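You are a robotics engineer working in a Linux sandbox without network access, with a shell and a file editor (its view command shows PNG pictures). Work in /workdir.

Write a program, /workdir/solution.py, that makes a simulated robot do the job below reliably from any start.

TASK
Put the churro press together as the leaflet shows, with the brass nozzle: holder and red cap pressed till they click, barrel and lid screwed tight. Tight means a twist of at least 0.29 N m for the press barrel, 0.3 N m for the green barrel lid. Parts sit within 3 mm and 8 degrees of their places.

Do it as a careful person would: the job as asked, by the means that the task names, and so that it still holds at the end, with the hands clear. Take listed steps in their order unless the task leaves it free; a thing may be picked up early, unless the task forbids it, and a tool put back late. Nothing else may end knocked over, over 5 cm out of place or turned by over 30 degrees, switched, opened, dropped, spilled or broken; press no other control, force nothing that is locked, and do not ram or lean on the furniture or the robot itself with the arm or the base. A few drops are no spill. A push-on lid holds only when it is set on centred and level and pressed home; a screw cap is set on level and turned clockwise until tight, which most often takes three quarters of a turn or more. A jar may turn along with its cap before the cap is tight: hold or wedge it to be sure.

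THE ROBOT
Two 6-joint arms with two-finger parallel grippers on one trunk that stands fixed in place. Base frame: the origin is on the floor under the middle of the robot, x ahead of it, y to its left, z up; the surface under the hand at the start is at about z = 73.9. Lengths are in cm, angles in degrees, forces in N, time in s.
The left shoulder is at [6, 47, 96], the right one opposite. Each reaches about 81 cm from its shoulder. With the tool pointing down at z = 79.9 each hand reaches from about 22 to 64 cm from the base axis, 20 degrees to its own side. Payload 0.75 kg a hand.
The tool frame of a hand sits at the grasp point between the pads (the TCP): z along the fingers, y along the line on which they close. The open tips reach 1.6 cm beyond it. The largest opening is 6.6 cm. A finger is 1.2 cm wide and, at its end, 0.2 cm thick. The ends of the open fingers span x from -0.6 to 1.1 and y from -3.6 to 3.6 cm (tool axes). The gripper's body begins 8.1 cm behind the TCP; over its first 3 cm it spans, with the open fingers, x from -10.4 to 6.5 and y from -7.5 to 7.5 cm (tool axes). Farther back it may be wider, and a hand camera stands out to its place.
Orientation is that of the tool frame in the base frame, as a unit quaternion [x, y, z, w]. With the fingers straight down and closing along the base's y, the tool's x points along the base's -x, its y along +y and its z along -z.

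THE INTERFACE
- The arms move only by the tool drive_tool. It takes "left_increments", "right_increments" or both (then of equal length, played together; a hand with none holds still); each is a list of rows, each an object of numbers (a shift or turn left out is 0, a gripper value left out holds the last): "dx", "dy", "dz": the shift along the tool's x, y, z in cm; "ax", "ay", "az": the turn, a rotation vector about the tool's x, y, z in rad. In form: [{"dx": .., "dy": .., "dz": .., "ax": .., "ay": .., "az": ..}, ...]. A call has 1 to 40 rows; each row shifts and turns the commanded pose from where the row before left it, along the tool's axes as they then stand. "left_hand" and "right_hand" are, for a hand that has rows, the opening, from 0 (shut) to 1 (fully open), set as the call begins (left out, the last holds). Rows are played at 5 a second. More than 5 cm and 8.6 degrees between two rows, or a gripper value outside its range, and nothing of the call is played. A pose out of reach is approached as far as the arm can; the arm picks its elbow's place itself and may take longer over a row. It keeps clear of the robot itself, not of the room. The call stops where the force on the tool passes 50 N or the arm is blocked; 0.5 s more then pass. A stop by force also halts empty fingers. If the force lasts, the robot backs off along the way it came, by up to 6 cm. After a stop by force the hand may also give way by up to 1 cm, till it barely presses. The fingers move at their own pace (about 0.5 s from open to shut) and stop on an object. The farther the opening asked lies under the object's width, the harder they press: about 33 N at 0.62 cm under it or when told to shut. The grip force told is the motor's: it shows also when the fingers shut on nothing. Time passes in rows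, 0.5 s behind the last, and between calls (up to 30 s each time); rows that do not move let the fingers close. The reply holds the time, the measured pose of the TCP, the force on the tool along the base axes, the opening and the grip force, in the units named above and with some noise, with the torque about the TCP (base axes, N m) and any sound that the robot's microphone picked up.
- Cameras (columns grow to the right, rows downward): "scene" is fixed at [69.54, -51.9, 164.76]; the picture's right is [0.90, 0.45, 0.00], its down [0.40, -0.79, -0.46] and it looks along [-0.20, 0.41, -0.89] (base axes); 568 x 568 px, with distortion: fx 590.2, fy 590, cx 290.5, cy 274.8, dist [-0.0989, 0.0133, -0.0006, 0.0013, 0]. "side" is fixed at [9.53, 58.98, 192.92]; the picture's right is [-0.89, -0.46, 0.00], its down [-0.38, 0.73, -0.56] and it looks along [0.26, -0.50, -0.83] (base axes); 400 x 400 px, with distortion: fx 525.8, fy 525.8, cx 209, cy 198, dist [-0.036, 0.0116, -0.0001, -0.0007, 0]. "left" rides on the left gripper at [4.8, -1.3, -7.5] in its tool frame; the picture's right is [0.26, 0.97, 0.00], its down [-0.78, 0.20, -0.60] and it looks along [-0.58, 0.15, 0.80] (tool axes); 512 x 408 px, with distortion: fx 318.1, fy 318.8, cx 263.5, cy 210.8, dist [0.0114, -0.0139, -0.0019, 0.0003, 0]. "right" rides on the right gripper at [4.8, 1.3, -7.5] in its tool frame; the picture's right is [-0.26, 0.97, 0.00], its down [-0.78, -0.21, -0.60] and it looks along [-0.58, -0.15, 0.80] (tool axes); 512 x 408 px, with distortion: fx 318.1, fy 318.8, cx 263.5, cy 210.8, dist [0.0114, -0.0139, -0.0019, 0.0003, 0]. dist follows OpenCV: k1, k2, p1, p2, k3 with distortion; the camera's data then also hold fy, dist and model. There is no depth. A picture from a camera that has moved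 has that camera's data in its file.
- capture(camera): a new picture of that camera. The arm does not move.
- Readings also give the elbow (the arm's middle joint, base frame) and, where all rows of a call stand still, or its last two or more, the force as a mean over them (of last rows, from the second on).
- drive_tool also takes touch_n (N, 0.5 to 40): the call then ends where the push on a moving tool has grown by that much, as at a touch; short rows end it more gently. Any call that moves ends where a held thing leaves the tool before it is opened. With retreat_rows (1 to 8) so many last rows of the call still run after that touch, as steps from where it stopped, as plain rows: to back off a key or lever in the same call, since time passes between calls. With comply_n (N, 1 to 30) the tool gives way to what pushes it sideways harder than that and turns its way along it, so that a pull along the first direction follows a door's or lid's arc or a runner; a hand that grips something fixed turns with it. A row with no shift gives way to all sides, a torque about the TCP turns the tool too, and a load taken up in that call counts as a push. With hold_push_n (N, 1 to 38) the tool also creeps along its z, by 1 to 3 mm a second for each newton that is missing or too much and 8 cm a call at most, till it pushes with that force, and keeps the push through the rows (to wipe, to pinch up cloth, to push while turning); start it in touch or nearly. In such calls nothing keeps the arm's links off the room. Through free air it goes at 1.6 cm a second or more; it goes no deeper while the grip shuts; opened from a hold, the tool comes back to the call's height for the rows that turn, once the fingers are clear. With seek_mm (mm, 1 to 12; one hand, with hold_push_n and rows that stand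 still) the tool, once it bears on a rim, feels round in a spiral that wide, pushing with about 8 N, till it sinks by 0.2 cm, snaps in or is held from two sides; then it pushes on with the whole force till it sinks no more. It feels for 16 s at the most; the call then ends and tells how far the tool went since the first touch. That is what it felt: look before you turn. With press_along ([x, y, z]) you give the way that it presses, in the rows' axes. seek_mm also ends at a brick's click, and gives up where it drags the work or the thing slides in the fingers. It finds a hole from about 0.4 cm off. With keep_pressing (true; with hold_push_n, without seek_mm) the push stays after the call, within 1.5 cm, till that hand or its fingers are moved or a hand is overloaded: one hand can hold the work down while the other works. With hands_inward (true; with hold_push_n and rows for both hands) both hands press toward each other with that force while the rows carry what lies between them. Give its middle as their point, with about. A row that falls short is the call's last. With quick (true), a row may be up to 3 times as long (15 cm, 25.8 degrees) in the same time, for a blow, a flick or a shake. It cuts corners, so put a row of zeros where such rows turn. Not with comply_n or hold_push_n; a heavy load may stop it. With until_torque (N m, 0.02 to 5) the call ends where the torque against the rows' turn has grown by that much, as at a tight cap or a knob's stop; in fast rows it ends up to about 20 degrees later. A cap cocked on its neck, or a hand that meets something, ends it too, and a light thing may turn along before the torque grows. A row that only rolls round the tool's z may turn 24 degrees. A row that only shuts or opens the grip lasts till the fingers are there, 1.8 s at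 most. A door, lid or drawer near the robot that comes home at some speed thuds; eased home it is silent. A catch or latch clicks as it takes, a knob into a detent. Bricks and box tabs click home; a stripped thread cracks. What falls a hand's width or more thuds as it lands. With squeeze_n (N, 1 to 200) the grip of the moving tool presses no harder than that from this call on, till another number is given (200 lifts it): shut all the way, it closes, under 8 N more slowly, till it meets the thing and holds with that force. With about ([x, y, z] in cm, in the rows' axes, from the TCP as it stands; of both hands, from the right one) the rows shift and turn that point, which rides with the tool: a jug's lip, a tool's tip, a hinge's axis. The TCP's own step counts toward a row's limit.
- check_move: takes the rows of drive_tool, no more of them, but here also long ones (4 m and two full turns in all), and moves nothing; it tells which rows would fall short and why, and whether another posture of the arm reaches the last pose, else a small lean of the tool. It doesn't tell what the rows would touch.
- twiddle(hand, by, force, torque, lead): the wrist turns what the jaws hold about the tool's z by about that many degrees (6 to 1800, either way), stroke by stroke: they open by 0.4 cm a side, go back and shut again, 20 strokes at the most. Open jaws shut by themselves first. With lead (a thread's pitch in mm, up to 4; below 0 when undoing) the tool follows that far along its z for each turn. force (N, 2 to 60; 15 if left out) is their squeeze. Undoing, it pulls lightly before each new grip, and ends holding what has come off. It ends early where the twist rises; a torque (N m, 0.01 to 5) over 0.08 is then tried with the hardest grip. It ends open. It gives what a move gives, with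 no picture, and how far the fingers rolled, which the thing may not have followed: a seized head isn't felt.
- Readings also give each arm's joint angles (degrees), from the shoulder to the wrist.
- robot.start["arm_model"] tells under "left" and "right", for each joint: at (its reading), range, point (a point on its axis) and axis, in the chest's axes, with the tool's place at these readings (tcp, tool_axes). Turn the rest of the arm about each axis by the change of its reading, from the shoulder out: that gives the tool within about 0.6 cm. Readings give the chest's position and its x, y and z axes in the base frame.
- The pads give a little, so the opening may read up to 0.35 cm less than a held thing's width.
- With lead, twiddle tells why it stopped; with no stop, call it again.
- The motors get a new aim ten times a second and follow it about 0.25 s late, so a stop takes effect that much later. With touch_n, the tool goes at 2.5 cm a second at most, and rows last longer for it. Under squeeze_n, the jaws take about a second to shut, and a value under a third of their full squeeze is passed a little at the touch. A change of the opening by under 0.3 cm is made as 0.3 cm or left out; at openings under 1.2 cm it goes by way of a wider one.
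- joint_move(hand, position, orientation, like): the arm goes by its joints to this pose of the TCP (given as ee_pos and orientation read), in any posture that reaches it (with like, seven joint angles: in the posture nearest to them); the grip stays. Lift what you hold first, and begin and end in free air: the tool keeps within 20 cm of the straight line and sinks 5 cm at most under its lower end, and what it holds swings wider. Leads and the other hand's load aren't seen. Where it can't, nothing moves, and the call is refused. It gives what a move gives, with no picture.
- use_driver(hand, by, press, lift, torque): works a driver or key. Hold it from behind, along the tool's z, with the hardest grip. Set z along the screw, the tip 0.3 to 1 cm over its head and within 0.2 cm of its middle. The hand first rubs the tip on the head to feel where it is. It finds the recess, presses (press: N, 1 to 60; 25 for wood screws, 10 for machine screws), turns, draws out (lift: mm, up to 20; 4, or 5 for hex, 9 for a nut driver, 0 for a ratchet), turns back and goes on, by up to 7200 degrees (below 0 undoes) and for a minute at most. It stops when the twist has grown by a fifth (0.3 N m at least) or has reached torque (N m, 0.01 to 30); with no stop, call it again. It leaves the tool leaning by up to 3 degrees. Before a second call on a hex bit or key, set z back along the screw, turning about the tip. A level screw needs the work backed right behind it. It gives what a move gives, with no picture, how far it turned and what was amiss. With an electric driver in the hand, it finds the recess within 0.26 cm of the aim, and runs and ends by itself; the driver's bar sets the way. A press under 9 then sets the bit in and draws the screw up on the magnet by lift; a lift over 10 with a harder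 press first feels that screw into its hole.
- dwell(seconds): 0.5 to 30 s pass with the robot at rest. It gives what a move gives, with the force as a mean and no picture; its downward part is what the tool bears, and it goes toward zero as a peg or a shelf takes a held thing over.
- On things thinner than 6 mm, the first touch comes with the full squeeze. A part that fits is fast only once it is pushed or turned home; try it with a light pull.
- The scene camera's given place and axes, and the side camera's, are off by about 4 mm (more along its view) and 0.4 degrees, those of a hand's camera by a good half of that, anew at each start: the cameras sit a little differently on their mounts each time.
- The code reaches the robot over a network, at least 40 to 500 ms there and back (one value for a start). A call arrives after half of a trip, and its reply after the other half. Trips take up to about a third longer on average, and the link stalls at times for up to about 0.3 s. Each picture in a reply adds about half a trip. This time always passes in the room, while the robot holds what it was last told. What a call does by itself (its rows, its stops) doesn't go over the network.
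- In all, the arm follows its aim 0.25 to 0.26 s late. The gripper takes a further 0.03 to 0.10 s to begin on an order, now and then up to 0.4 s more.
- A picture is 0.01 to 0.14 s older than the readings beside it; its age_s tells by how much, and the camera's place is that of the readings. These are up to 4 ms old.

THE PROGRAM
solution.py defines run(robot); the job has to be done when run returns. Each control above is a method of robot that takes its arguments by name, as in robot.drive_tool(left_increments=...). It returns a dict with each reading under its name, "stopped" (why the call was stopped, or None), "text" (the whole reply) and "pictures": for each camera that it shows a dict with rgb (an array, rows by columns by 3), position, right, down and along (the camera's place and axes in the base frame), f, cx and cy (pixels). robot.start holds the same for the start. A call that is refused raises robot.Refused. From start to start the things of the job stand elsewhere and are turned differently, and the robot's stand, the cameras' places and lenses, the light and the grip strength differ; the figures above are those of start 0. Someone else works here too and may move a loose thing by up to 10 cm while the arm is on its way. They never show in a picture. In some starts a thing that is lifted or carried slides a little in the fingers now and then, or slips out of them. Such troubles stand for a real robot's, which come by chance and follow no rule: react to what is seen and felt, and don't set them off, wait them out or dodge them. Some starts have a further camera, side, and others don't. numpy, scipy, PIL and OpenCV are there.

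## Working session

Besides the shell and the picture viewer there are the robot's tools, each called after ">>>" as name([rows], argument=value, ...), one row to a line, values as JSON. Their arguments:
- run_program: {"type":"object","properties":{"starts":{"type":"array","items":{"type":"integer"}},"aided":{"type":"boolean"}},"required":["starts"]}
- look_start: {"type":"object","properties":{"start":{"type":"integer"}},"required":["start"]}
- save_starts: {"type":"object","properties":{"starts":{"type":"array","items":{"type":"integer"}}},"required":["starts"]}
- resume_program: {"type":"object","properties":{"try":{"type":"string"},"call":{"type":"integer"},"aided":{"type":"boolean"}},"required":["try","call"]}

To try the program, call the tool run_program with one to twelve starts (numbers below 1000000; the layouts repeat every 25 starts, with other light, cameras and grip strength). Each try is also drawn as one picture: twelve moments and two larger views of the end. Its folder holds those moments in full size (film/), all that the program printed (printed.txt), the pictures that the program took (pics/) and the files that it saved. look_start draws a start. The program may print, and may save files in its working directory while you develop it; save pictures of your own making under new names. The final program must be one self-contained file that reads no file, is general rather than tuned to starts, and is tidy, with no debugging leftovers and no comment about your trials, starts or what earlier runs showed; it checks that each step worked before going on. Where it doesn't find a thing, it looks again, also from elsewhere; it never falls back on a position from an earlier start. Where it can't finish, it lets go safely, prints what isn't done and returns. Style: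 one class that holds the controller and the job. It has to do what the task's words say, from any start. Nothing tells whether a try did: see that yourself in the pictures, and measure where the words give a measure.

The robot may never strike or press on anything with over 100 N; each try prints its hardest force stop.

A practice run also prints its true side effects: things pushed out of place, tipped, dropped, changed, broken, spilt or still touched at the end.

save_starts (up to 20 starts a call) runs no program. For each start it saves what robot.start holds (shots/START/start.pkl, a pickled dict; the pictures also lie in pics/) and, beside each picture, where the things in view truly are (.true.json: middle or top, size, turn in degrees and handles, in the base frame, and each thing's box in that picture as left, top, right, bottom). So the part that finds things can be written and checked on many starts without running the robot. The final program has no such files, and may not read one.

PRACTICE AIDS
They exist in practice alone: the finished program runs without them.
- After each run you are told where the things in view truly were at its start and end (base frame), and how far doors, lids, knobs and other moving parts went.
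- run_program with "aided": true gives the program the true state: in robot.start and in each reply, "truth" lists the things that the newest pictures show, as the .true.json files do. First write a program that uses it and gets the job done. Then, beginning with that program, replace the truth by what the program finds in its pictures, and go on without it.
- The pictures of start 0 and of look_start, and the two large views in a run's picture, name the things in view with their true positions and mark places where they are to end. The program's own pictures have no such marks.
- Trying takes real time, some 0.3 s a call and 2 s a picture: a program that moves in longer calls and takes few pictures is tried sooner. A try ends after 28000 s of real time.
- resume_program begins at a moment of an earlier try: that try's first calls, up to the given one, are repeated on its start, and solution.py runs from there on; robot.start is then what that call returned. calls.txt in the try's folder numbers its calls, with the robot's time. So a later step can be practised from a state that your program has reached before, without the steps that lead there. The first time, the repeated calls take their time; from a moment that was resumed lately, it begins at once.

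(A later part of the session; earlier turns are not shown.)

View /workdir/pics/a.png

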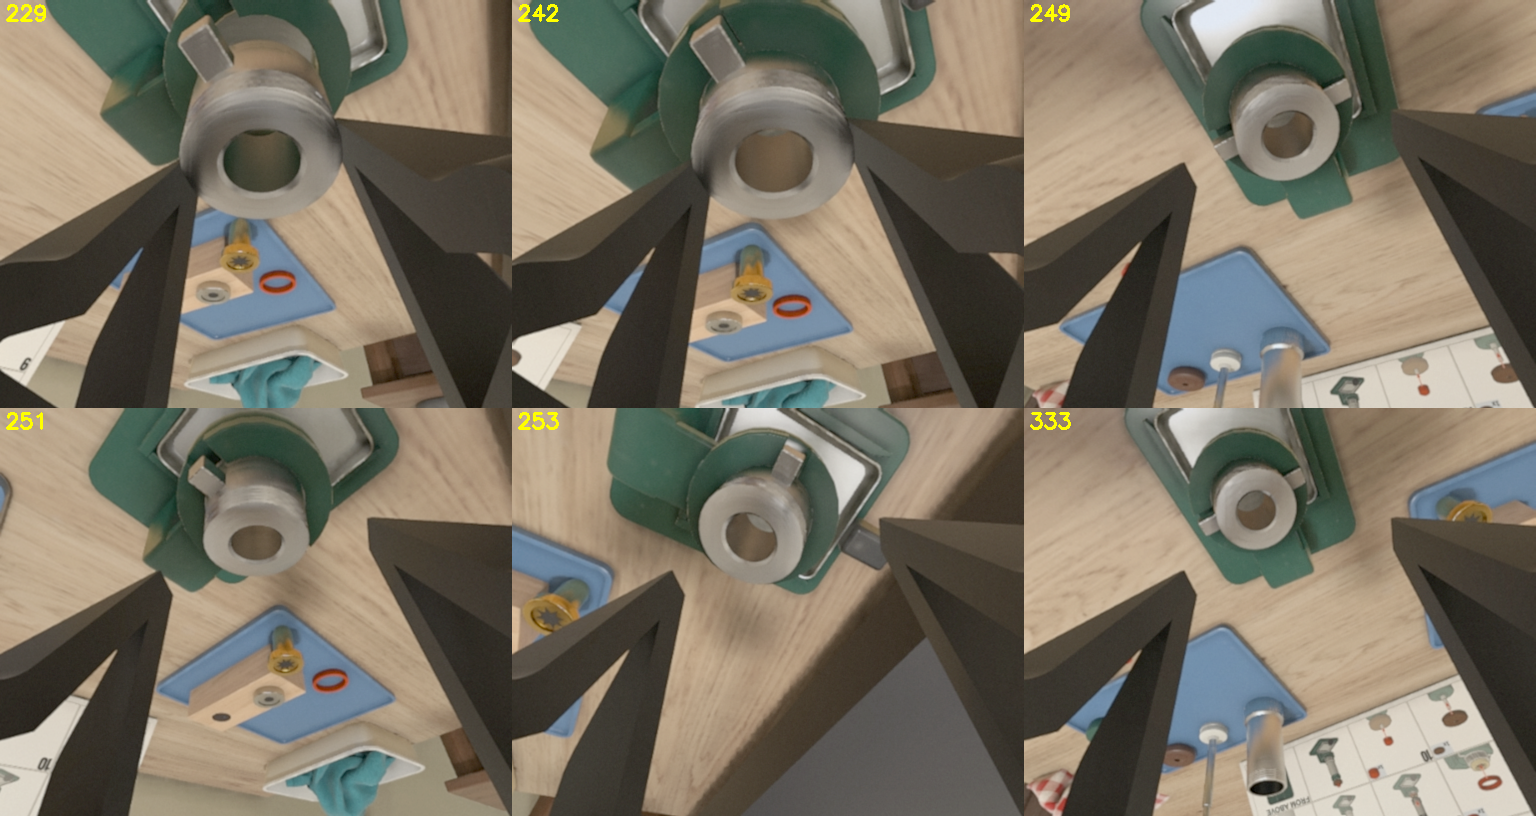

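```bash
cd /workdir && wc -l src/*.py && cat src/00_head.py src/10_geom.py src/14_parts.py
```

```text
   47 src/00_head.py
   72 src/10_geom.py
   85 src/12_shapes.py
   63 src/14_parts.py
  236 src/20_arm.py
  152 src/30_calib.py
  128 src/40_fit.py
  158 src/45_find.py
  205 src/50_plan.py
  431 src/60_job.py
 1577 total
"""Puts the churro press together. Lengths are in cm, angles in radians, poses are 4x4 matrices."""
import contextlib
import itertools
from collections import namedtuple
from types import SimpleNamespace

import cv2
import numpy as np
from scipy.spatial.transform import Rotation

DEG = np.pi / 180
X, Y, Z = np.eye(3)
HANDS = ("left", "right")
OTHER = {"left": "right", "right": "left"}
SIDE = {"left": 1, "right": -1}

# The arm: link lengths, joint ranges, and the band of friction within which a joint doesn't follow its motor.
UPPER_ARM, FOREARM, WRIST_TO_TCP, FULL_OPENING = np.array([5.955, 0, 30]), 30.0, 19.975, 6.6
JOINT_LOW = np.array([-170, -100, 17, -165, -100, -168]) * DEG
JOINT_HIGH = np.array([170, 66, 170, 165, 121, 168]) * DEG
FRICTION_BAND = np.array([0.3, 0.7, 0.4, 0.13, 0.14, 0.35]) * DEG
DROOP = np.array([0, 0.145, 0.1, 0.8, 0.9, 0]) * DEG  # for each N m of the arm's weight
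STIFFNESS = np.array([100, 250, 250, 50, 50, 50])  # N m for each radian

# Spread of what is calibrated for each arm: joint offsets, the camera's shift and turn on its mount,
# the shoulder's shift and lean, and the sag of three links for each N m.
ERROR_SPREAD = np.r_[[2.5 * DEG] * 6, [0.25] * 3, [0.3 * DEG] * 3, [0.06] * 3, [0.1 * DEG] * 2, [0.1 * DEG] * 3]

TIGHT, FIRM = 0.3, 0.7  # N m: the twist that the task asks for, and the twist at which screwing ends.
TRAY_FLOOR = 0.6
TRIES = 4
SITE = (30.6, -2.5)  # With the stand's middle here, both hands reach the press from straight above.

# The leaflet's steps. A part is centred on another, so high over the table. So far above its seat it first meets the
# press, and so far above it it is let go. It is gripped where it has this width, with the fingertips at this level.
Step = namedtuple("Step", "on height entry rest width tips")
STEPS = dict(
    pan=Step("stand", 1.62, 0.75, 0, 2.1, 0.9),
    holder=Step("stand", 6.87, 1.83, 0.9, 4.8, 2.0),
    nozzle=Step("holder", 6.42, 3.85, 0, 3.6, 4.0),
    seal=Step("holder", 10.25, 0.87, 0.45, 0.45, 0.47),
    barrel=Step("holder", 9.0, 2.15, 0.68, 4.9, 8.5),
    plunger=Step("barrel", 11.12, 9.4, 0.1, 1.2, 9.6),
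    lid=Step("barrel", 19.28, 5.55, 0.62, 5.75, 0.25),
    disc=Step("plunger", 22.25, 2.6, 0.15, 5.5, 0.25),
    cap=Step("plunger", 23.95, 0.9, 0.25, 2.15, 0.25))
PRESSED, SCREWED = ("holder", "cap"), ("barrel", "lid")


def unit(v):
    v = np.asarray(v, float)
    return v / np.maximum(np.linalg.norm(v, axis=-1, keepdims=True), 1e-12)


def rotation(vector):
    return cv2.Rodrigues(np.asarray(vector, float))[0]


def rotation_vector(matrix):
    return Rotation.from_matrix(matrix).as_rotvec()


def turn_onto(a, b):
    """The least rotation that takes the unit vector a to b."""
    axis = np.cross(a, b)
    return rotation(unit(axis if np.linalg.norm(axis) > 1e-9 else np.cross(a, [0.6, 0.8, 0.01])) * angle_between(a, b))


def angle_between(a, b):
    return np.arctan2(np.linalg.norm(np.cross(a, b)), np.dot(a, b))


def wrap(angle):
    return (angle + np.pi) % (2 * np.pi) - np.pi


def heading(angle):
    return np.array([np.cos(angle), np.sin(angle), 0])


def frame(position=(0, 0, 0), axes=np.eye(3)):
    pose = np.eye(4)
    pose[:3, :3], pose[:3, 3] = axes, position
    return pose


def inverse(pose):
    return frame(-pose[:3, :3].T @ pose[:3, 3], pose[:3, :3].T)


def carry(pose, points):
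    return np.asarray(points, float) @ pose[:3, :3].T + pose[:3, 3]


def shifted(pose, shift):
    return frame(pose[:3, 3] + shift, pose[:3, :3])


def backed(pose, distance):
    """A tool's pose, drawn back along its fingers."""
    return shifted(pose, -distance * pose[:3, 2])


def spun(pose, angle):
    return pose @ frame(axes=rotation(Z * angle))


def yaw_of(pose):
    return np.arctan2(pose[1, 0] - pose[0, 1], pose[0, 0] + pose[1, 1])


def tool_axes(yaw, lean=0.0, toward=None):
    """Fingers down, the camera looking toward yaw; then the fingers lean toward the given heading."""
    toward = yaw if toward is None else toward
    return rotation(np.cross(heading(toward), Z) * lean) @ rotation(Z * yaw) @ np.diag([-1.0, 1, -1])


class Setback(Exception):
    """A step didn't go as planned."""


def press_parts():
    """The things on the table. Each frame lies in the thing's underside, the stand's on the axis of its ring."""
    red, green, blue, steel = (0.95, -0.4), (-0.3, -0.3), (-0.22, 0.12), (0.07, -0.17)
    nozzle = solid([(0.8, 0), (1.1, 1), (1.1, 3.85), (1.8, 3.85), (1.8, 4.7), (1.2, 4.7)], [(1.2, 4.3), (0, 4.3), (0, 0)])

    def tray(length):
        return solid([(1, 0), (1, 1.2)], [(0.5, 1.2), (0.5, TRAY_FLOOR), (0, TRAY_FLOOR), (0, 0)], half=(10, length / 2 - 1))

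    return dict(
        stand=shape(
            solid([(1.7, 0.4), (1.7, 1.45), (1.5, 1.62)], [(0, 1.62), (0, 0.4)], (1.02, 0), (6.8, 5.3)),
            solid([(3.73, 6.65), (3.73, 8.7), (2.48, 8.7), (2.48, 6.65)]),
            box((-6.2, 4.6), (4.58, 5.3), (1.6, 2.35)), box((-6.2, 4.6), (-5.3, -4.58), (1.6, 2.35)),
            box((4.1, 4.6), (-4.7, 4.7), (1.6, 2.35)),
            box((5.2, 8.3), (-1.95, 1.95), (1.5, 7.8), seen=False), box((3.3, 6), (-1.6, 1.6), (6.6, 7.8), seen=False),
            colour=green, turns=48),
        left_tray=shape(tray(27), box((-6, 8), (-9.5, -3.5), (0.5, 4.6)), colour=blue, turns=72),
        right_tray=shape(tray(29), colour=blue, turns=72),
        pan=shape(
            solid([(0.8, 0.05), (0.8, 1.5), (0.62, 1.5)], [(0.62, 0.2), (0, 0.2), (0, 0)], (0, 0), (4.2, 3.7)),
            box((-8.6, -5.15), (-1, 1), (0.35, 2.72)), colour=steel, turns=40),
        barrel=shape(
            solid([(2.5, 0), (2.83, 0), (2.83, 2.3), (2.45, 2.7), (2.45, 11.5), (2.15, 11.5)], [(2.15, 2.3), (2.5, 2.3)]),
            colour=steel, lying=92.5),
        lid=shape(
            solid([(2.5, 0), (2.87, 0), (2.87, 1.4), (2.6, 1.7), (1.1, 1.7), (1.1, 2.1), (0.67, 2.1)], [(0.67, 1.3), (2.5, 1.3)]),
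            colour=green),
        disc=shape(solid([(2.55, 0), (2.8, 0.3), (2.8, 1.2), (2.4, 1.55), (0.45, 1.6)], [(0.45, 0)]), colour=(0.3, -0.25)),
        seal=shape(solid([(2.35, 0), (2.35, 0.9), (1.9, 0.9), (1.9, 0)]), colour=red),
        cap=shape(solid([(1.1, 0), (1.1, 1.0), (0.9, 1.4), (0.5, 1.6)], [(0, 1.6), (0, 1), (0.4, 1), (0.4, 0)]),
                  colour=red, lying=90),
        holder=shape(
            solid([(2.4, 0), (2.4, 3.4), (1.35, 3.4), (1.2, 3.25)], [(1.2, 0)]),
            box((-0.5, 0.5), (2.3, 3.6), (0.9, 1.7)), box((-0.5, 0.5), (-3.6, -2.3), (0.9, 1.7)),
            colour=steel, turns=24, lying=90),
        plunger=shape(
            solid([(2.05, 0), (2.05, 1.3), (0.9, 1.3), (0.6, 1.8), (0.6, 11.3), (0.4, 11.3), (0.4, 13.7)], [(0, 13.7), (0, 0)]),
            colour=steel, lying=97.6),
        steel_nozzle=shape(nozzle, colour=steel, above=4.5),
        nozzle=shape(nozzle, colour=(0.27, -0.8), above=4.5, lying=76),
        leaflet=shape(box((-0.3, 12), (-25, 25), (-5, 29))),
        platform=shape(box((-20, 17.5), (-60, 60), (0, 8.5))))


def finger_corners(opening):
    """The corners of the two fingers' hulls in the tool's frame."""
    corners = np.array([(x, y, 1.6) for x in (-0.1, 1.1) for y in (0, 0.25)]
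                       + [(x, y, -5.3) for x in (-3.4, 2.6) for y in (0.4, 2.4)]) + opening / 2 * Y
    return corners, corners * [1, -1, 1]


def hand_balls(hand, opening):
    """Rows of x, y, z and radius, in the tool's frame, that cover the fingers, the palm, the camera and the wrist."""
    fingers = np.array([(1 - s) * ((1 - t) * c[i] + t * c[i + 2]) + s * ((1 - t) * c[i + 4] + t * c[i + 6])
                        for c in finger_corners(opening) for i in (0, 1)
                        for s in np.linspace(0, 1, 8) ** 1.5 for t in (0, 0.5, 1)])
    return np.vstack([np.c_[fingers, np.zeros(len(fingers))],
                      grid([-2.2, 1.4], np.array([-1, 1]) * (opening / 2 + 1.4), [-6.7], [1.3]),
                      grid([-2.5, 0, 2.5], np.linspace(-6.5, 6.5, 7), [-9.2], [1.2]),
                      grid([-9, -7, -5], [-2, 0, 2], [-9.6, -12], [1.5]),
                      grid([0], [0], [-14, -17, -20], [4.5]), [[4.8, -1.3 * SIDE[hand], -8.3, 2.8]]])
```

```bash
cd /workdir && cat src/20_arm.py
```

```text
class ChurroPress:
    """The controller of both arms, the sight, and the job."""

    def __init__(self, robot):
        self.robot, self.state = robot, robot.start
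        self.shoulder = {h: np.array(robot.start["arm_model"][h]["point"][1]) + 96 * Z for h in HANDS}
        self.error = {h: np.zeros(len(ERROR_SPREAD)) for h in HANDS}
        self.aim = {h: self.reading(h) for h in HANDS}
        self.bias, self.band = {h: np.zeros(6) for h in HANDS}, {h: FRICTION_BAND for h in HANDS}
        self.table, self.cloud, self.views, self.matches = 74.0, None, [], []
        self.parts, self.things, self.held = press_parts(), {}, {h: None for h in HANDS}
        self.done, self.doubted, self.clicks = [], [], 0

    # ------------------------------------------------------------------ kinematics

    def links(self, hand, q):
        """The tool's pose, and each joint's axis and a point on it."""
        turn, point, axes, points = np.eye(3), self.shoulder[hand], [], []
        reaches = (0 * Z, UPPER_ARM, 0 * Z, FOREARM * Z, 0 * Z, WRIST_TO_TCP * Z)
        for angle, axis, reach in zip(q, (Z, Y, Y, Z, Y, Z), reaches):
            axes.append(turn @ axis)
            points.append(point)
            turn = turn @ rotation(axis * angle)
            point = point + turn @ reach
        return frame(point, turn), np.array(axes), np.array(points)

    def forward(self, hand, q):
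        return self.links(hand, q)[0]

    def solve(self, hand, pose, near):
        """Joint angles for a pose, unwrapped to lie next to the given ones; an overstretched elbow is straight."""
        x, y, z = pose[:3, 3] - WRIST_TO_TCP * pose[:3, 2] - self.shoulder[hand]
        upper, crook = np.linalg.norm(UPPER_ARM), np.arctan2(UPPER_ARM[0], UPPER_ARM[2])
        bend = np.arccos(np.clip((x * x + y * y + z * z - upper ** 2 - FOREARM ** 2) / (2 * upper * FOREARM), -1, 1))
        waist = np.arctan2(y, x)
        pitch = np.arctan2(np.hypot(x, y), z) - np.arctan2(FOREARM * np.sin(bend), upper + FOREARM * np.cos(bend))
        rest = rotation(-Y * (pitch + bend)) @ rotation(-Z * waist) @ pose[:3, :3]
        wrist = np.array([np.arctan2(rest[1, 2], rest[0, 2]), np.arccos(np.clip(rest[2, 2], -1, 1)),
                          np.arctan2(rest[2, 1], -rest[2, 0])])
        if abs(wrap(wrist[0] - near[3])) > np.pi / 2:
            wrist = wrist * [1, -1, 1] + [np.pi, 0, np.pi]
        return near + wrap(np.r_[waist, pitch - crook, bend + crook, wrist] - near)

    def joints(self, hand):
        mirror = -SIDE[hand]
        return np.array(self.state[hand + "_joint angles"])[[0, 1, 3, 4, 5, 6]] * DEG * [mirror, 1, 1, mirror, 1, mirror]

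    def reading(self, hand):
        return frame(self.state[hand + "_ee_pos"], Rotation.from_quat(self.state[hand + "_orientation"]).as_matrix())

    def weight_torques(self, hand, q):
        """The torque, in N m, that the arm's own weight puts on each joint."""
        pose, axes, points = self.links(hand, q)
        places = np.array([0.3 * points[1] + 0.7 * points[2], (points[2] + points[4]) / 2, points[4] + 8 * pose[:3, 2]])
        masses = np.triu([[0.8, 0.9, 1.0]] * 4)[[3, 0, 1, 2, 2, 3]]
        levers = masses @ places - masses.sum(1)[:, None] * points
        return 0.098 * (levers[:, 0] * axes[:, 1] - levers[:, 1] * axes[:, 0])

    def correction(self, hand, q, error=None):
        """The transform that takes the tool's pose as the motors tell it to its true pose."""
        error = self.error[hand] if error is None else error
        sag = error[[17, 17, 18, 19, 19, 19]] * self.weight_torques(hand, q)
        lean = rotation([error[15], error[16], 0])
        mount = frame(self.shoulder[hand] - lean @ self.shoulder[hand] + error[12:15], lean)
        return mount @ self.forward(hand, q + error[:6] + sag) @ inverse(self.forward(hand, q))

    def tool(self, hand):
        """The tool's true pose."""
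        return self.correction(hand, self.joints(hand)) @ self.reading(hand)

    def motor_angles(self, hand, pose, near):
        """The joint readings at which the tool truly has this pose."""
        q = self.solve(hand, pose, near + self.error[hand][:6]) - self.error[hand][:6]
        return self.solve(hand, inverse(self.correction(hand, q)) @ pose, q)

    @staticmethod
    def joint_margin(q):
        """How far the joints are from their limits and from a straight wrist."""
        return min(np.min(q - JOINT_LOW), np.min(JOINT_HIGH - q), q[4] - 8 * DEG)

    def posture(self, hand, pose):
        """Joint angles for a pose, with the wrist bent the usual way."""
        q = self.solve(hand, pose, np.zeros(6))
        q = q if q[4] > 0 else wrap(q * [1, 1, 1, 1, -1, 1] + [0, 0, 0, np.pi, 0, np.pi])
        return q - self.error[hand][:6]

    def reaches(self, hand, pose, margin=0.0):
        return self.joint_margin(self.posture(hand, pose)) > margin

    # ------------------------------------------------------------------ motion

    def call(self, name, **arguments):
        try:
            reply = getattr(self.robot, name)(**arguments)
        except self.robot.Refused as refusal:
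            raise Setback(f"the robot refused a call: {refusal}") from None
        if "left_ee_pos" in reply:
            self.state = reply
        self.clicks += sum("snap" in line or "click" in line for line in reply["text"].splitlines() if line.startswith("heard"))
        return reply

    def aim_anew(self, hand):
        """Aims the motors at where the arm is, so that the commanded pose, from which rows count, is known."""
        q, self.aim[hand] = self.joints(hand), self.reading(hand)
        aim = self.forward(hand, q + self.holding_lead(hand, q, 0 * Z))
        self.call("joint_move", hand=hand, position=aim[:3, 3].tolist(), like=list(self.state[hand + "_joint angles"]),
                  orientation=Rotation.from_matrix(aim[:3, :3]).as_quat().tolist())
        self.aim[hand] = aim

    def drive(self, hand, aims, **options):
        """Plays one row for each commanded pose, in calls of 40 rows. A stop, or a row that falls short, is a setback."""
        for first in range(0, len(aims), 40):
            poses = [self.aim[hand], *aims[first:first + 40]]
            steps = [inverse(a) @ b for a, b in zip(poses, poses[1:])]
            rows = [dict(zip(("dx", "dy", "dz", "ax", "ay", "az"), np.r_[s[:3, 3], rotation_vector(s[:3, :3])].round(6).tolist()))
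                    for s in steps]
            reply = self.call("drive_tool", **{hand + "_increments": rows}, **options)
            if reply["stopped"] or "out of reach" in reply["text"]:
                self.aim_anew(hand)
                raise Setback(f"the {hand} arm {reply['stopped'] or 'fell short'}")
            self.aim[hand] = poses[-1]

    def line(self, hand, goal, speed, start=None):
        """Joint angles along a straight way to the goal, rolling the way round that the wrist allows."""
        start, near = (self.tool(hand), self.joints(hand)) if start is None else (start, self.posture(hand, start))
        lean = rotation_vector(turn_onto(start[:3, 2], goal[:3, 2]))
        roll = rotation_vector((rotation(lean) @ start[:3, :3]).T @ goal[:3, :3])[2]
        shift = goal[:3, 3] - start[:3, 3]
        for spin in (roll, roll - np.copysign(2 * np.pi, roll)):
            count = max(np.linalg.norm(shift) / (0.2 * speed), np.hypot(np.linalg.norm(lean), spin) / (7 * DEG), 1)
            path = [near]
            for s in np.linspace(0, 1, int(np.ceil(count)) + 1)[1:]:
                axes = rotation(lean * s) @ start[:3, :3] @ rotation(Z * spin * s)
                path.append(self.motor_angles(hand, frame(start[:3, 3] + shift * s, axes), path[-1]))
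            if min(self.joint_margin(q) for q in path[1:]) > min(-2.5 * DEG, self.joint_margin(near) - DEG):
                return path[1:]
        raise Setback(f"the {hand} arm can't reach {goal[:3, 3].round(1)}")

    def holding_lead(self, hand, q, force):
        """How far each motor has to lead its joint to bear the arm and to make the tool exert a force."""
        tool, axes, points = self.links(hand, q)
        torques = 0.01 * np.cross(axes, tool[:3, 3] - points) @ force
        return self.bias[hand] - DROOP * self.weight_torques(hand, q) + torques / STIFFNESS

    def lead(self, hand):
        """The joint angles, and how far the motors lead them."""
        q = self.solve(hand, self.reading(hand), self.joints(hand))
        return q, self.solve(hand, self.aim[hand], q) - q

    def follow(self, hand, path, free=True, force=(0, 0, 0)):
        """Follows joint angles, each motor leading its joint by as much as weight and friction hold it back.

        A move through free air also teaches how much that is."""
        (begin, lead), band = self.lead(hand), self.band[hand]
        way, mark, aims = np.zeros(6), begin, []
        for q in path:
            moved, bias = np.abs(q - mark) > np.array([0.04, 0.04, 0.06, 0.12, 0.1, 0.25]) * DEG, self.holding_lead(hand, q, force)
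            way, mark = np.where(moved, np.sign(q - mark), way), np.where(moved, q, mark)
            lead = np.where(way == 0, np.clip(lead, bias - 0.7 * band, bias + 0.7 * band), bias + way * band)
            if not aims and len(path) > 1:
                aims.append(self.forward(hand, begin + lead))
            aims.append(self.forward(hand, q + lead))
        self.drive(hand, self.in_rows(self.aim[hand], aims))
        if free:
            surprise = (self.lead(hand)[1] - lead) * np.abs(way)
            self.bias[hand] = np.clip(self.bias[hand] + 0.4 * surprise, -1.5 * DEG, 1.5 * DEG)
            self.band[hand] = np.clip(band + 0.12 * way * surprise, 0.4 * FRICTION_BAND, 2 * FRICTION_BAND)

    def strive(self, hand, pose, force=(0, 0, 0)):
        """Aims the motors at a pose, and as much farther as makes the tool exert about this force there."""
        q = self.motor_angles(hand, pose, self.joints(hand))
        self.drive(hand, self.in_rows(self.aim[hand], [self.forward(hand, q + self.holding_lead(hand, q, force))]))

    @staticmethod
    def in_rows(start, aims):
        """The same poses, with more between them where a step would be too long for one row."""
        poses = []
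        for aim in aims:
            shift, turn = aim[:3, 3] - start[:3, 3], rotation_vector(start[:3, :3].T @ aim[:3, :3])
            count = int(max(np.linalg.norm(shift) / 4.9, np.linalg.norm(turn) / (8.5 * DEG))) + 1
            poses += [frame(start[:3, 3] + shift * s, start[:3, :3] @ rotation(turn * s))
                      for s in np.arange(1, count + 1) / count]
            start = aim
        return poses

    def move(self, hand, *goals, speed=20.0, free=True):
        """Goes through the poses in straight lines and eases into the last."""
        path, start = [], None
        for goal in goals:
            path += self.line(hand, goal, speed, start)
            start = goal
        if speed > 4 and len(path) > 1:
            path[-1:] = [path[-1] + (path[-2] - path[-1]) * rest for rest in (0.35, 0.08, 0)]
        self.follow(hand, path, free)

    def miss(self, hand, goal, point=(0, 0, 0)):
        """Where a point in the tool's frame should be, less where it is."""
        return carry(goal, point) - carry(self.tool(hand), point)

    def settle(self, hand, goal, within=0.07, point=(0, 0, 0), along=Z):
        """Corrects the pose till the point is in place: closely across the given direction, loosely along it."""
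        for _ in range(7):
            miss = self.miss(hand, goal, point)
            turn = np.linalg.norm(rotation_vector(self.tool(hand)[:3, :3].T @ goal[:3, :3]))
            if np.linalg.norm(miss - 0.6 * along * (miss @ along)) < within and turn < max(0.6, 8 * within) * DEG:
                break
            self.move(hand, goal, speed=1.5)

    def advance(self, hand, goal, step=1.2):
        """Goes to the goal in short steps, and halts where something holds the tool up. Tells how far it fell short."""
        way = self.miss(hand, goal)
        for rest in np.linspace(1, 0, int(np.linalg.norm(way) / step) + 2)[1:]:
            stop = shifted(goal, -rest * way)
            self.move(hand, stop, speed=2, free=False)
            if 0.4 < self.miss(hand, stop) @ unit(way) < 0.9:
                self.move(hand, shifted(stop, 0.4 * unit(way)), speed=2, free=False)
            if self.miss(hand, stop) @ unit(way) > 0.5:
                break
        return self.miss(hand, goal) @ unit(way)

    def grip(self, hand, opening, squeeze=200, wait=3):
        """Sets the opening, in cm, and tells the opening that is reached."""
        self.drive(hand, [self.aim[hand]] * wait, squeeze_n=squeeze,
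                   **{hand + "_hand": float(np.clip(opening / FULL_OPENING, 0, 1))})
        return self.opening(hand)

    def opening(self, hand):
        return self.state[hand + "_gripper_width"]

    def park(self, hand):
        """Takes a hand out of the way, to where its camera watches the stand."""
        rest = frame([27, 36 * SIDE[hand], self.table + 30], tool_axes(-65 * DEG * SIDE[hand]))
        if np.linalg.norm(self.miss(hand, rest)) > 3:
            self.travel(hand, rest)
```

```bash
cd /workdir && sed -n 1,330p src/60_job.py
```

```text
    # ------------------------------------------------------------------ the job

    def reach_in(self, hand, tool, opening):
        """Brings the opened fingers from above to a grasp."""
        self.grip(hand, opening)
        self.move(hand, backed(tool, 2.5), speed=8)
        self.settle(hand, backed(tool, 2.5), 0.18)
        if self.advance(hand, backed(tool, 0.3)) > 0.5:
            raise Setback("something is in the fingers' way")
        self.settle(hand, tool, 0.13, along=0 * Z)

    def draw_stand(self, route, tired):
        """Draws the stand along the route, rather not with the tired hand. Tells which hand did it.

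        The fingers creep on the column, so they draw it only a short way at a time."""
        route = route[:20] if self.column_first() else route
        hand, grasp, width = self.stand_grasp(route, tired)
        self.park(OTHER[hand])
        self.travel(hand, backed(route[0] @ grasp, 6))
        if not self.sight("stand", [self.look(hand)]):
            raise Setback("the stand isn't where it was")
        self.reach_in(hand, self.things["stand"] @ grasp, width + 1.3)
        if abs(self.grip(hand, 0, wait=5) - width) > 0.45:
            raise Setback("the stand isn't gripped")
        self.p('width', hand, self.opening(hand), route[0][:2, 3], route[-1][:2, 3], grasp[:3, 2])
        self.things["stand"] = self.drag(hand, np.array(route), grasp)
        self.grip(hand, width + 1.1)
        self.move(hand, backed(self.tool(hand), 6), speed=6)
        self.grip(hand, FULL_OPENING)
        self.reseat()
        if not self.sight("stand", [self.look(hand)], 2.5, np.arange(-30, 31, 3) * DEG):
            raise Setback("the stand hasn't come along")
        self.reseat()
        return hand

    def drag(self, hand, route, grasp):
        """Drags the gripped stand along the route, bearing some of its weight, and tells where it ends.

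        An arm can pull only so hard across its own bearing. Where that isn't enough, it pulls toward its shoulder,
        for as long as there is room and the site comes nearer. The other arm then has to go on."""
        effort, force, ease, level = 4.0, 0 * Z, 1.0, self.tool(hand)[2, 3]
        for _ in range(len(route) + 20):
            tool = self.tool(hand)
            nearest = np.linalg.norm((route @ grasp - tool)[:, :2, 3], axis=1).argmin()
            stand = shifted(route[nearest], (tool - route[nearest] @ grasp)[:3, 3] * [1, 1, 0])
            miss, rest = ((route[min(nearest + ahead, len(route) - 1)] - stand)[:3, 3] for ahead in (6, len(route)))
            arm = (tool[:3, 3] - self.shoulder[hand]) * [1, 1, 0]
            rise = tool[2, 3] - level
            ease *= 0.8 if rise > 0.35 else 1
            across, most = unit(np.cross(Z, arm)), ease * 5.5e4 / (arm @ arm + 800)
            if np.linalg.norm(rest) < 0.6 or effort > 32 or rise > 0.65:
                break
            force = effort * unit(miss)
            if abs(force @ across) > most:
                force = np.copysign(most, force @ across) * across - np.sqrt(effort ** 2 - most ** 2) * unit(arm)
                poses = [backed(shifted(tool, -unit(arm)), back) for back in (0, 6)]
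                if (rest @ [-1, SIDE[hand], 0] < 0.5 or self.tightness([shifted(stand, -unit(arm))], 0.4)[0] > 0
                        or self.clearance(hand, poses, FULL_OPENING, skip=("stand", "pan")).min() < 0.5):
                    break
            twist = 0.0025 * np.cross(force, tool[:3, 3] - carry(stand, X))[2]
            goal = shifted(spun(stand @ frame(grasp[:3, 3]), twist), 0.8 * unit(force)) @ frame(0 * Z, grasp[:3, :3])
            try:
                self.follow(hand, self.line(hand, goal, 2)[-1:], free=False, force=force + min(0.3 * effort, 5) * Z)
            except Setback:
                return stand
            gone = (self.tool(hand) - tool)[:3, 3] @ unit(force)
            self.p('drag', nearest, self.tool(hand)[:3, 3], (stand - route[nearest])[1, 3], self.T('stand')[1] / DEG, self.T('stand')[2], 'e', effort, gone, 'lag', np.linalg.norm((self.aim[hand] - self.reading(hand))[:3, 3]), (self.F(hand)[0] @ np.c_[unit(arm), across, Z]).round(), twist / DEG, self.opening(hand))
            effort = max(effort + min(3 * (0.9 - gone), 0.4 * (46 - np.linalg.norm(self.state[hand + "_force"]))), 1)
        for share in (0.5, 0):
            self.strive(hand, stand @ grasp, share * force)
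        return stand

    def place_stand(self):
        """Gets the stand to the site. There each hand measures it from three sides, and the left arm's calibration is
        made to agree with the right's."""
        hand, places = None, []
        for strokes in itertools.count():
            route = self.stand_route()
            if self.on_press("holder") or np.linalg.norm((route[-1] - route[0])[:3, 3] if route else 0) < 1.5 + 0.25 * strokes:
                break
            if strokes == 12:
                raise Setback("the stand doesn't get to its site")
            hand = self.draw_stand(route, hand)
        for hand in ("right", "left"):
            if not self.sight("stand", self.views_of(hand, carry(self.things["stand"], 6 * Z), 20 + 14 * self.on_press("barrel"))):
                raise Setback("the stand isn't where it should be")
            places.append(self.things["stand"][:3, 3])
        self.error["left"][12:15] += places[0] - places[1]
        self.things["stand"] = frame(places[0], rotation(Z * yaw_of(self.things["stand"])))
        self.reseat()

    def take(self, name, plan, ways):
        """Looks at a part's place from above and at the part from near, plans anew, and picks it up."""
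        hand, before = plan.hand, self.things[name]
        near = backed(before @ plan.grasp, 6.5)
        above = self.within_reach(hand, shifted(near, Z * max(self.table + 19 - near[2, 3], 0)))
        self.park(OTHER[hand])
        self.travel(hand, near if above is None else above)
        self.check_places(hand, [name] + [other for other, _ in self.scene(name, before)])
        self.travel(hand, near)
        self.check_places(OTHER[hand], ["stand"])
        views = [self.look(hand)]
        if not self.sight(name, views):
            raise Setback(f"the {name} isn't where it was")
        for other, pose in self.scene(name, before):
            if "tray" in other and distance_to(self.parts[other].solids, carry(inverse(pose), before[:3, 3])) < 3:
                self.sight(other, views, 0.6)
        plan = self.plan(name, ways, [hand]) or plan
        self.p('TAKE', name, hand, np.arccos(-plan.grasp[2, 2]) / DEG, plan.opening, plan.cost)
        if angle_between((self.things[name] @ plan.grasp)[:3, 0], self.tool(hand)[:3, 0]) > 8 * DEG:
            self.travel(hand, backed(self.things[name] @ plan.grasp, 6.5))
            self.sight(name, views + [self.look(hand)])
        tool = self.things[name] @ plan.grasp
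        self.reach_in(hand, tool, plan.opening)
        x, _, z = self.miss(hand, tool) @ tool[:3, :3]
        self.shut_on(hand, name)
        self.p('width', self.opening(hand), self.state[hand + '_grip_force'], self.miss(hand, tool))
        self.held[hand] = SimpleNamespace(name=name, pose=shifted(inverse(plan.grasp), [x, 0, z]))
        del self.things[name]
        self.move(hand, shifted(tool, plan.lift), speed=4)
        self.check_load(hand)

    def shut_on(self, hand, name):
        if abs(self.grip(hand, 0, wait=6) + 0.1 - STEPS[name].width) > 0.25:
            raise Setback(f"the fingers shut to {self.opening(hand):.2f} cm on the {name}")

    def check_load(self, hand):
        """Finds how the part sits in the fingers: about as before, unless a pose to which it has slid fits clearly better."""
        load, view = self.held[hand], self.look(hand)
        pose, axes, spin = view.tool @ load.pose, view.tool[:3, :3], 0.03 * (self.parts[load.name].turns > 1)
        scene = self.scene(load.name, pose)
        found = self.home_in(load.name, pose, [view], (0.3, 0.1, 0), [0.3, 0.08, 0.03, 0.01, 0.03, spin], scene, axes=axes)
        pivots = [frame([0.3, 0, 1], rotation(Y * swing)) @ frame([-0.3, 0, -1]) for swing in np.arange(-12, 13, 4) * DEG]
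        slid = max((self.home_in(load.name, view.tool @ pivot @ load.pose, [view], (0.7, 0, 1.2),
                                 [0.3, 0.08, 0.3, 0.01, 0.05, spin], scene, axes=axes) for pivot in pivots), key=lambda fit: fit.score)
        self.pload(view, load, found, slid)  # dev
        if slid.score > found.score * min(1.08 + 2 * angle_between(slid.pose[:3, 2], found.pose[:3, 2]), 1.38):
            found = slid
        if self.borne_out(load.name, found):
            load.pose = inverse(view.tool) @ found.pose
        return view

    def bring(self, hand, ways):
        """Carries the held part to just over where the easiest of the ways begins, and tells that way."""
        load = self.held[hand]
        strain, way = self.best_way(hand, load.name, inverse(load.pose), ways)
        if np.isinf(strain):
            raise Setback(f"the {hand} hand can't bring the {load.name} there")
        self.travel(hand, shifted(way[0], Z * max(self.table + 11 - way[0][2, 3], 0.5)) @ inverse(load.pose))
        return way

    def let_go(self, hand):
        """Opens the fingers and draws them back."""
        load, tool = self.held[hand], self.tool(hand)
        self.strive(hand, tool)
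        self.grip(hand, self.opening(hand) + 0.85)
        if load:
            self.things[load.name], self.held[hand] = tool @ load.pose, None
        self.move(hand, backed(tool, 2), speed=3)
        self.grip(hand, FULL_OPENING, wait=1)
        self.move(hand, self.within_reach(hand, backed(tool, 6.5)), speed=6)

    def set_down(self, hand, ways):
        """Puts the held part down on the table."""
        way = self.bring(hand, ways)
        self.check_load(hand)
        over, down = np.array(way) @ inverse(self.held[hand].pose)
        self.move(hand, over, speed=8)
        self.advance(hand, shifted(down, -0.15 * Z))
        self.let_go(hand)

    def slide_in(self, hand, way):
        """Brings the pan in under the ring and pushes it to the stop. It only just fits between the rails, so first
        the edge on the arm's side is lowered and laid against its rail, then the other."""
        *leading, seat = way
        side = SIDE[hand] * np.sign(seat[1, 1])
        self.check_load(hand)
        grasp = inverse(self.held[hand].pose)

        def edge_at(beyond, over, roll):
            edge = frame([-0.8, side * (4.5 + beyond), over], rotation(-X * side * roll * DEG))
            return seat @ edge @ frame(-4.5 * side * Y) @ grasp

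        for pose in leading:
            self.move(hand, pose @ grasp, speed=5)
            self.settle(hand, pose @ grasp, 0.2)
        for play in (0.45, 0.6, 0.75):
            self.move(hand, edge_at(-play, 1.1, 6), speed=3)
            self.settle(hand, edge_at(-play, 1.1, 6), 0.1, self.held[hand].pose[:3, 3])
            for place in ((-play, 0.25, 6), (play, 0.25, 6), (play, 0.1, 0), (0, -0.15, 0)):
                self.move(hand, edge_at(*place), speed=1.5, free=False)
                self.look(hand)  # dev
                self.p('pan', place, *self.bel(hand), self.rel('pan'))
            if self.miss(hand, edge_at(0, 0, 0))[2] > -0.28:
                self.advance(hand, shifted(self.tool(hand), 1.15 * seat[:3, 0]), 0.7)
                return
            self.move(hand, edge_at(0, 1.2, 0), speed=3)
        raise Setback("the pan doesn't go in")

    def line_up(self, hand):
        """Sees the load and the press under it in one picture. Tells how far the press shows beside where it was."""
        name, view = STEPS[self.held[hand].name].on, self.check_load(hand)
        pose = self.things[name]
        found = self.fit(name, pose, [view], [0.15, 0.15, 0.02, 0.002, 0.002, 0.02 * (name == "stand")], self.scene(name, pose))
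        self.p('lineup', found.score, found.count, (found.pose - pose)[:2, 3])
        return (found.pose - pose)[:3, 3] * [1, 1, 0] * (found.score > 0.45 and found.count > 25)

    def lower(self, hand, rest):
        """Lowers the load into the press. Where it is held up, it is lifted a little and tried beside that place."""
        load, step = self.held[hand], STEPS[self.held[hand].name]
        height = step.entry - step.rest
        for attempt, aside in enumerate((0, 0, 0.13, 0.14, 0.16, 0.19, 0.22, 0.25, 0.28)):
            goal = shifted(rest, self.line_up(hand) + aside * heading(2.4 * attempt)) @ inverse(load.pose)
            over = shifted(goal, (height + 0.35) * Z)
            self.move(hand, over, speed=3)
            self.settle(hand, over, 0.04, load.pose[:3, 3])
            if self.advance(hand, shifted(goal, max(height - 0.8, -0.15) * Z), 0.45) < 0.5 and height > 0.65:
                self.advance(hand, shifted(goal, -0.15 * Z))
            height = -self.miss(hand, goal)[2]
            self.look(hand)  # dev
            self.p('lower', height, *self.bel(hand), self.F(hand)[0], self.rel(load.name))
            if height < 0.28:
                return
            self.move(hand, shifted(goal, (height + 0.7) * Z), speed=3)
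        raise Setback(f"the {load.name} doesn't go in")

    def from_above(self, point, leans=(0,)):
        """The hand, and its pose, that best reach down to a point on the press, leaning outward if they must."""
        options = []
        for lean, hand in itertools.product(np.array(leans) * DEG, ("right", "left")):
            x, y, _ = point - self.shoulder[hand]
            pose = frame(point, tool_axes(np.arctan2(y, x), lean))
            options.append((min(self.leeway(hand, backed(pose, 6)), 4 * DEG), hand, pose))
        return max(options, key=lambda option: option[0])[1:]

    def press(self, name):
        """Presses on a part's top with the fingertips, ever harder, till it clicks."""
        hand, home = self.from_above(carry(self.seat(name), self.parts[name].height * Z), (0, 5, 10, 15))
        home, clicks = home @ frame([-0.4, 0, -1.6]), self.clicks
        self.park(OTHER[hand])
        self.travel(hand, backed(home, 4))
        self.grip(hand, 3.5 if name == "holder" else 0)
        self.check_places(OTHER[hand], ["stand"])
        self.move(hand, backed(home, 1.8), speed=6)
        self.settle(hand, backed(home, 1.8))
        self.advance(hand, home, 0.7)
        for push in range(4, 64, 4):
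            self.strive(hand, home, -push * Z)
            if self.clicks > clicks or np.linalg.norm(self.state[hand + "_force"]) > 44:
                break
        self.p('push', hand, push, self.miss(hand, home), *self.F(hand))
        self.strive(hand, self.tool(hand))
        self.move(hand, backed(home, 4), speed=6)
        self.grip(hand, FULL_OPENING)
        if self.clicks == clicks:
            raise Setback(f"the {name} doesn't click")
        return hand

    @staticmethod
    def stroke_ends(twists):
        """Whether the twists so far show that the part is firm, that the fingers slip, or that the press turns along."""
        slips = twists.max() > TIGHT and twists[-1] < twists.max() - 0.13
        return twists[-1] > FIRM or slips or (twists > 1.5 * TIGHT).sum() >= 4 or (twists > TIGHT).sum() >= 10

    def screw(self, name):
        """Turns a part clockwise, stroke by stroke, till it is tight. The steps are short, and shorter once the twist
        rises, since fingers that slip round a tight part lever it over."""
        (hand, middle), peaks = self.from_above(carry(self.seat(name), (10.4 if name == "barrel" else 1.5) * Z)), []

        def rolled(degrees, drop=0.0):
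            return spun(middle, degrees * DEG - self.posture(hand, middle)[5]) @ frame([-0.3, 0, drop])

        self.park(OTHER[hand])
        self.travel(hand, backed(rolled(-100), 6))
        self.check_places(OTHER[hand], ["stand"])
        self.reach_in(hand, rolled(-100), FULL_OPENING)
        while max(peaks, default=0) < FIRM - 0.15 and sum(peak > TIGHT for peak in peaks) < 3 and len(peaks) < 10:
            self.move(hand, rolled(0), rolled(-158))
            idle, twists = [], [0.0]
            for angle in (-152, -149, -146):
                self.move(hand, rolled(angle))
                idle.append(self.state[hand + "_moment"][2])
            self.settle(hand, rolled(angle))
            self.shut_on(hand, name)
            while angle < 145 and not self.stroke_ends(np.array(twists)):
                angle += 2.5 if twists[-1] > 0.11 or len(twists) < 3 else 12
                self.move(hand, rolled(angle, 0.25), speed=2, free=False)
                twists.append(self.state[hand + "_moment"][2] - np.mean(idle))
            self.look(hand)  # dev
            self.p('stroke', np.mean(idle), len(twists), np.array(twists[-12:]), self.miss(hand, rolled(angle)), self.rel(name), self.T('stand')[1] / DEG)
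            peaks.append(max(twists))
            self.strive(hand, self.tool(hand))
            self.grip(hand, FULL_OPENING)
        self.move(hand, backed(self.tool(hand), 6), speed=6)
        if max(peaks) < 1.3 * TIGHT:
            raise Setback(f"the {name} doesn't get tight")
        stand = self.things["stand"]
        self.sight("stand", [self.look(OTHER[hand])], 1.0, np.arange(-45, 11, 3) * DEG)
        self.p('standturn', yaw_of(stand) / DEG, yaw_of(self.things["stand"]) / DEG, self.T('stand')[1] / DEG + 90)
        self.things["stand"] = frame([*self.things["stand"][:2, 3], stand[2, 3]], rotation(Z * yaw_of(self.things["stand"])))
        return hand

    def on_press(self, name):
        """Whether a part was last seen or left over the stand's ring."""
        return name in self.things and np.linalg.norm((self.things[name] - self.things.get("stand", frame()))[:2, 3]) < 4

    def inspect(self, hand, name):
        """Looks at a part on the press, and takes down where it is."""
        seat = self.things[name] = self.seat(name)
        part = self.parts[name]
        views = self.views_of(hand, carry(seat, part.height * Z), 24 if name == "pan" else 15)
        doubt = [0.3, 0.3, 0.3, 0.02, 0.02, 0.05 * (part.turns > 1)]
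        found = self.home_in(name, shifted(seat, 0.5 * Z), views, (0.6, 0.6, 0.8), doubt, self.scene(name, seat))
        miss = carry(found.pose, part.height * Z) - carry(seat, part.height * Z)
        self.p('inspect', name, len(views), found.score, found.merit, miss, found.pose[:2, 2] / DEG, self.rel(name))
        if not self.borne_out(name, found):
            del self.things[name]
            raise Setback(f"the {name} isn't on the press")
        self.things[name] = shifted(seat, miss * [1, 1, miss[2] > 0.25])
        if name in ("lid", "disc"):
            self.things["plunger"] = shifted(self.things["plunger"], (self.things[name] - self.things["plunger"])[:3, 3] * [1, 1, 0])
            self.sight("plunger", views, 0.3)

    def sits(self, name, above=0.0):
        """Whether a part is in its place, or at most so far over it."""
        miss = (self.things[name] - self.seat(name))[:3, 3]
        return np.linalg.norm(miss[:2]) < (0.3 if name == "pan" else 0.8) and miss[2] < above + 0.33

    def put_in(self, name):
```

```bash
cd /workdir && sed -n 331,700p src/60_job.py
```

```text
        """Fetches a part and puts it in its place. Where no hand can do that at one go, it is first laid aside."""
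        ways = self.ways_in(name)
        plan = self.plan(name, ways)
        if not plan:
            aside = self.ways_aside(name)
            plan = aside and self.plan(name, aside)
            if plan:
                self.take(name, plan, aside)
                self.set_down(plan.hand, aside)
                self.find_again(name, carry(self.things.pop(name), self.parts[name].middle)[:2])
                plan = self.plan(name, ways)
        if not plan:
            raise Setback(f"no hand can take the {name}")
        under_ring = name == "pan" and self.on_press(name)
        self.take(name, plan, ways)
        way = ways[0][1:] if under_ring else self.bring(plan.hand, ways)
        self.check_places(OTHER[plan.hand], ["stand"])
        if name == "pan":
            self.slide_in(plan.hand, way)
        else:
            self.lower(plan.hand, way[-1])
        self.let_go(plan.hand)
        return plan.hand

    def assemble(self, name):
        """One step of the leaflet."""
        if not self.sits(name, STEPS[name].rest * (name in PRESSED + SCREWED)):
            self.clicks = 0
            self.inspect(self.put_in(name), name)
        if name in PRESSED and not (self.clicks and self.sits(name)):
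            self.inspect(self.press(name), name)
        if name in SCREWED:
            self.inspect(self.screw(name), name)
        if not self.sits(name):
            raise Setback(f"the {name} doesn't sit in its place")

    def free_hands(self):
        """Puts down what a hand still holds, and draws the hands back from what they touch."""
        for hand, load in self.held.items():
            tool = self.tool(hand)
            if load and self.grip(hand, 0) > 0.6 * STEPS[load.name].width:
                seat = (self.seat(load.name) - tool @ load.pose)[:3, 3]
                if np.linalg.norm(seat[:2]) < 9 and seat[2] + STEPS[load.name].entry > -3.5:
                    clear = shifted(tool, (seat[2] + STEPS[load.name].entry + 1) * Z)
                    self.move(hand, clear, shifted(clear, (seat[1] + 10 * SIDE[hand]) * Y * (load.name == "pan")), speed=4)
                self.check_load(hand)
                self.set_down(hand, self.ways_aside(load.name))
            elif load or self.clearance(hand, [tool], self.opening(hand)).min() < 2:
                self.let_go(hand)
            self.grip(hand, FULL_OPENING)

    def get_bearings(self, name):
        """Finds all that is loose, places and measures the stand, and looks at the part if it was left on the press."""
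        self.free_hands()
        fitted = self.done + [name] * int(self.on_press(name))
        self.find_things([thing for thing, part in self.parts.items() if part.colour and thing not in fitted])
        if name in fitted:
            self.things[name] = self.seat(name)
        self.place_stand()
        if name in fitted:
            self.inspect(self.nearer_hand(self.things["stand"][1, 3]), name)

    def persist(self, name):
        """Does a step. After a setback it gets its bearings anew and tries again."""
        self.doubted = []
        for attempt in range(TRIES):
            try:
                if attempt or not self.done:
                    self.get_bearings(name)
                elif name == "holder":
                    self.place_stand()
                self.checkpoint(name)  # dev
                return self.assemble(name)
            except Setback as setback:
                print(f"Setback with the {name}: {setback}.")
                self.p('SETBACK', setback)
                self.checkpoint()  # dev
        raise Setback(f"the {name} failed {TRIES} times")

    def withdraw(self):
        """Lets go and takes both hands clear, as far as that can be done."""
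        with contextlib.suppress(Setback):
            self.free_hands()
        for hand in HANDS:
            with contextlib.suppress(Setback):
                if self.held[hand]:
                    self.advance(hand, shifted(self.tool(hand), (self.table - self.tool(hand)[2, 3]) * Z))
                    self.let_go(hand)
                self.park(hand)

    def run(self):
        try:
            for hand in HANDS:
                self.aim_anew(hand)
            for name in STEPS:
                if name in self.done: continue  # dev
                self.persist(name)
                self.done.append(name)
        except Setback as setback:
            print(f"Not done: {', '.join(name for name in STEPS if name not in self.done)}; {setback}.")
        self.withdraw()
```

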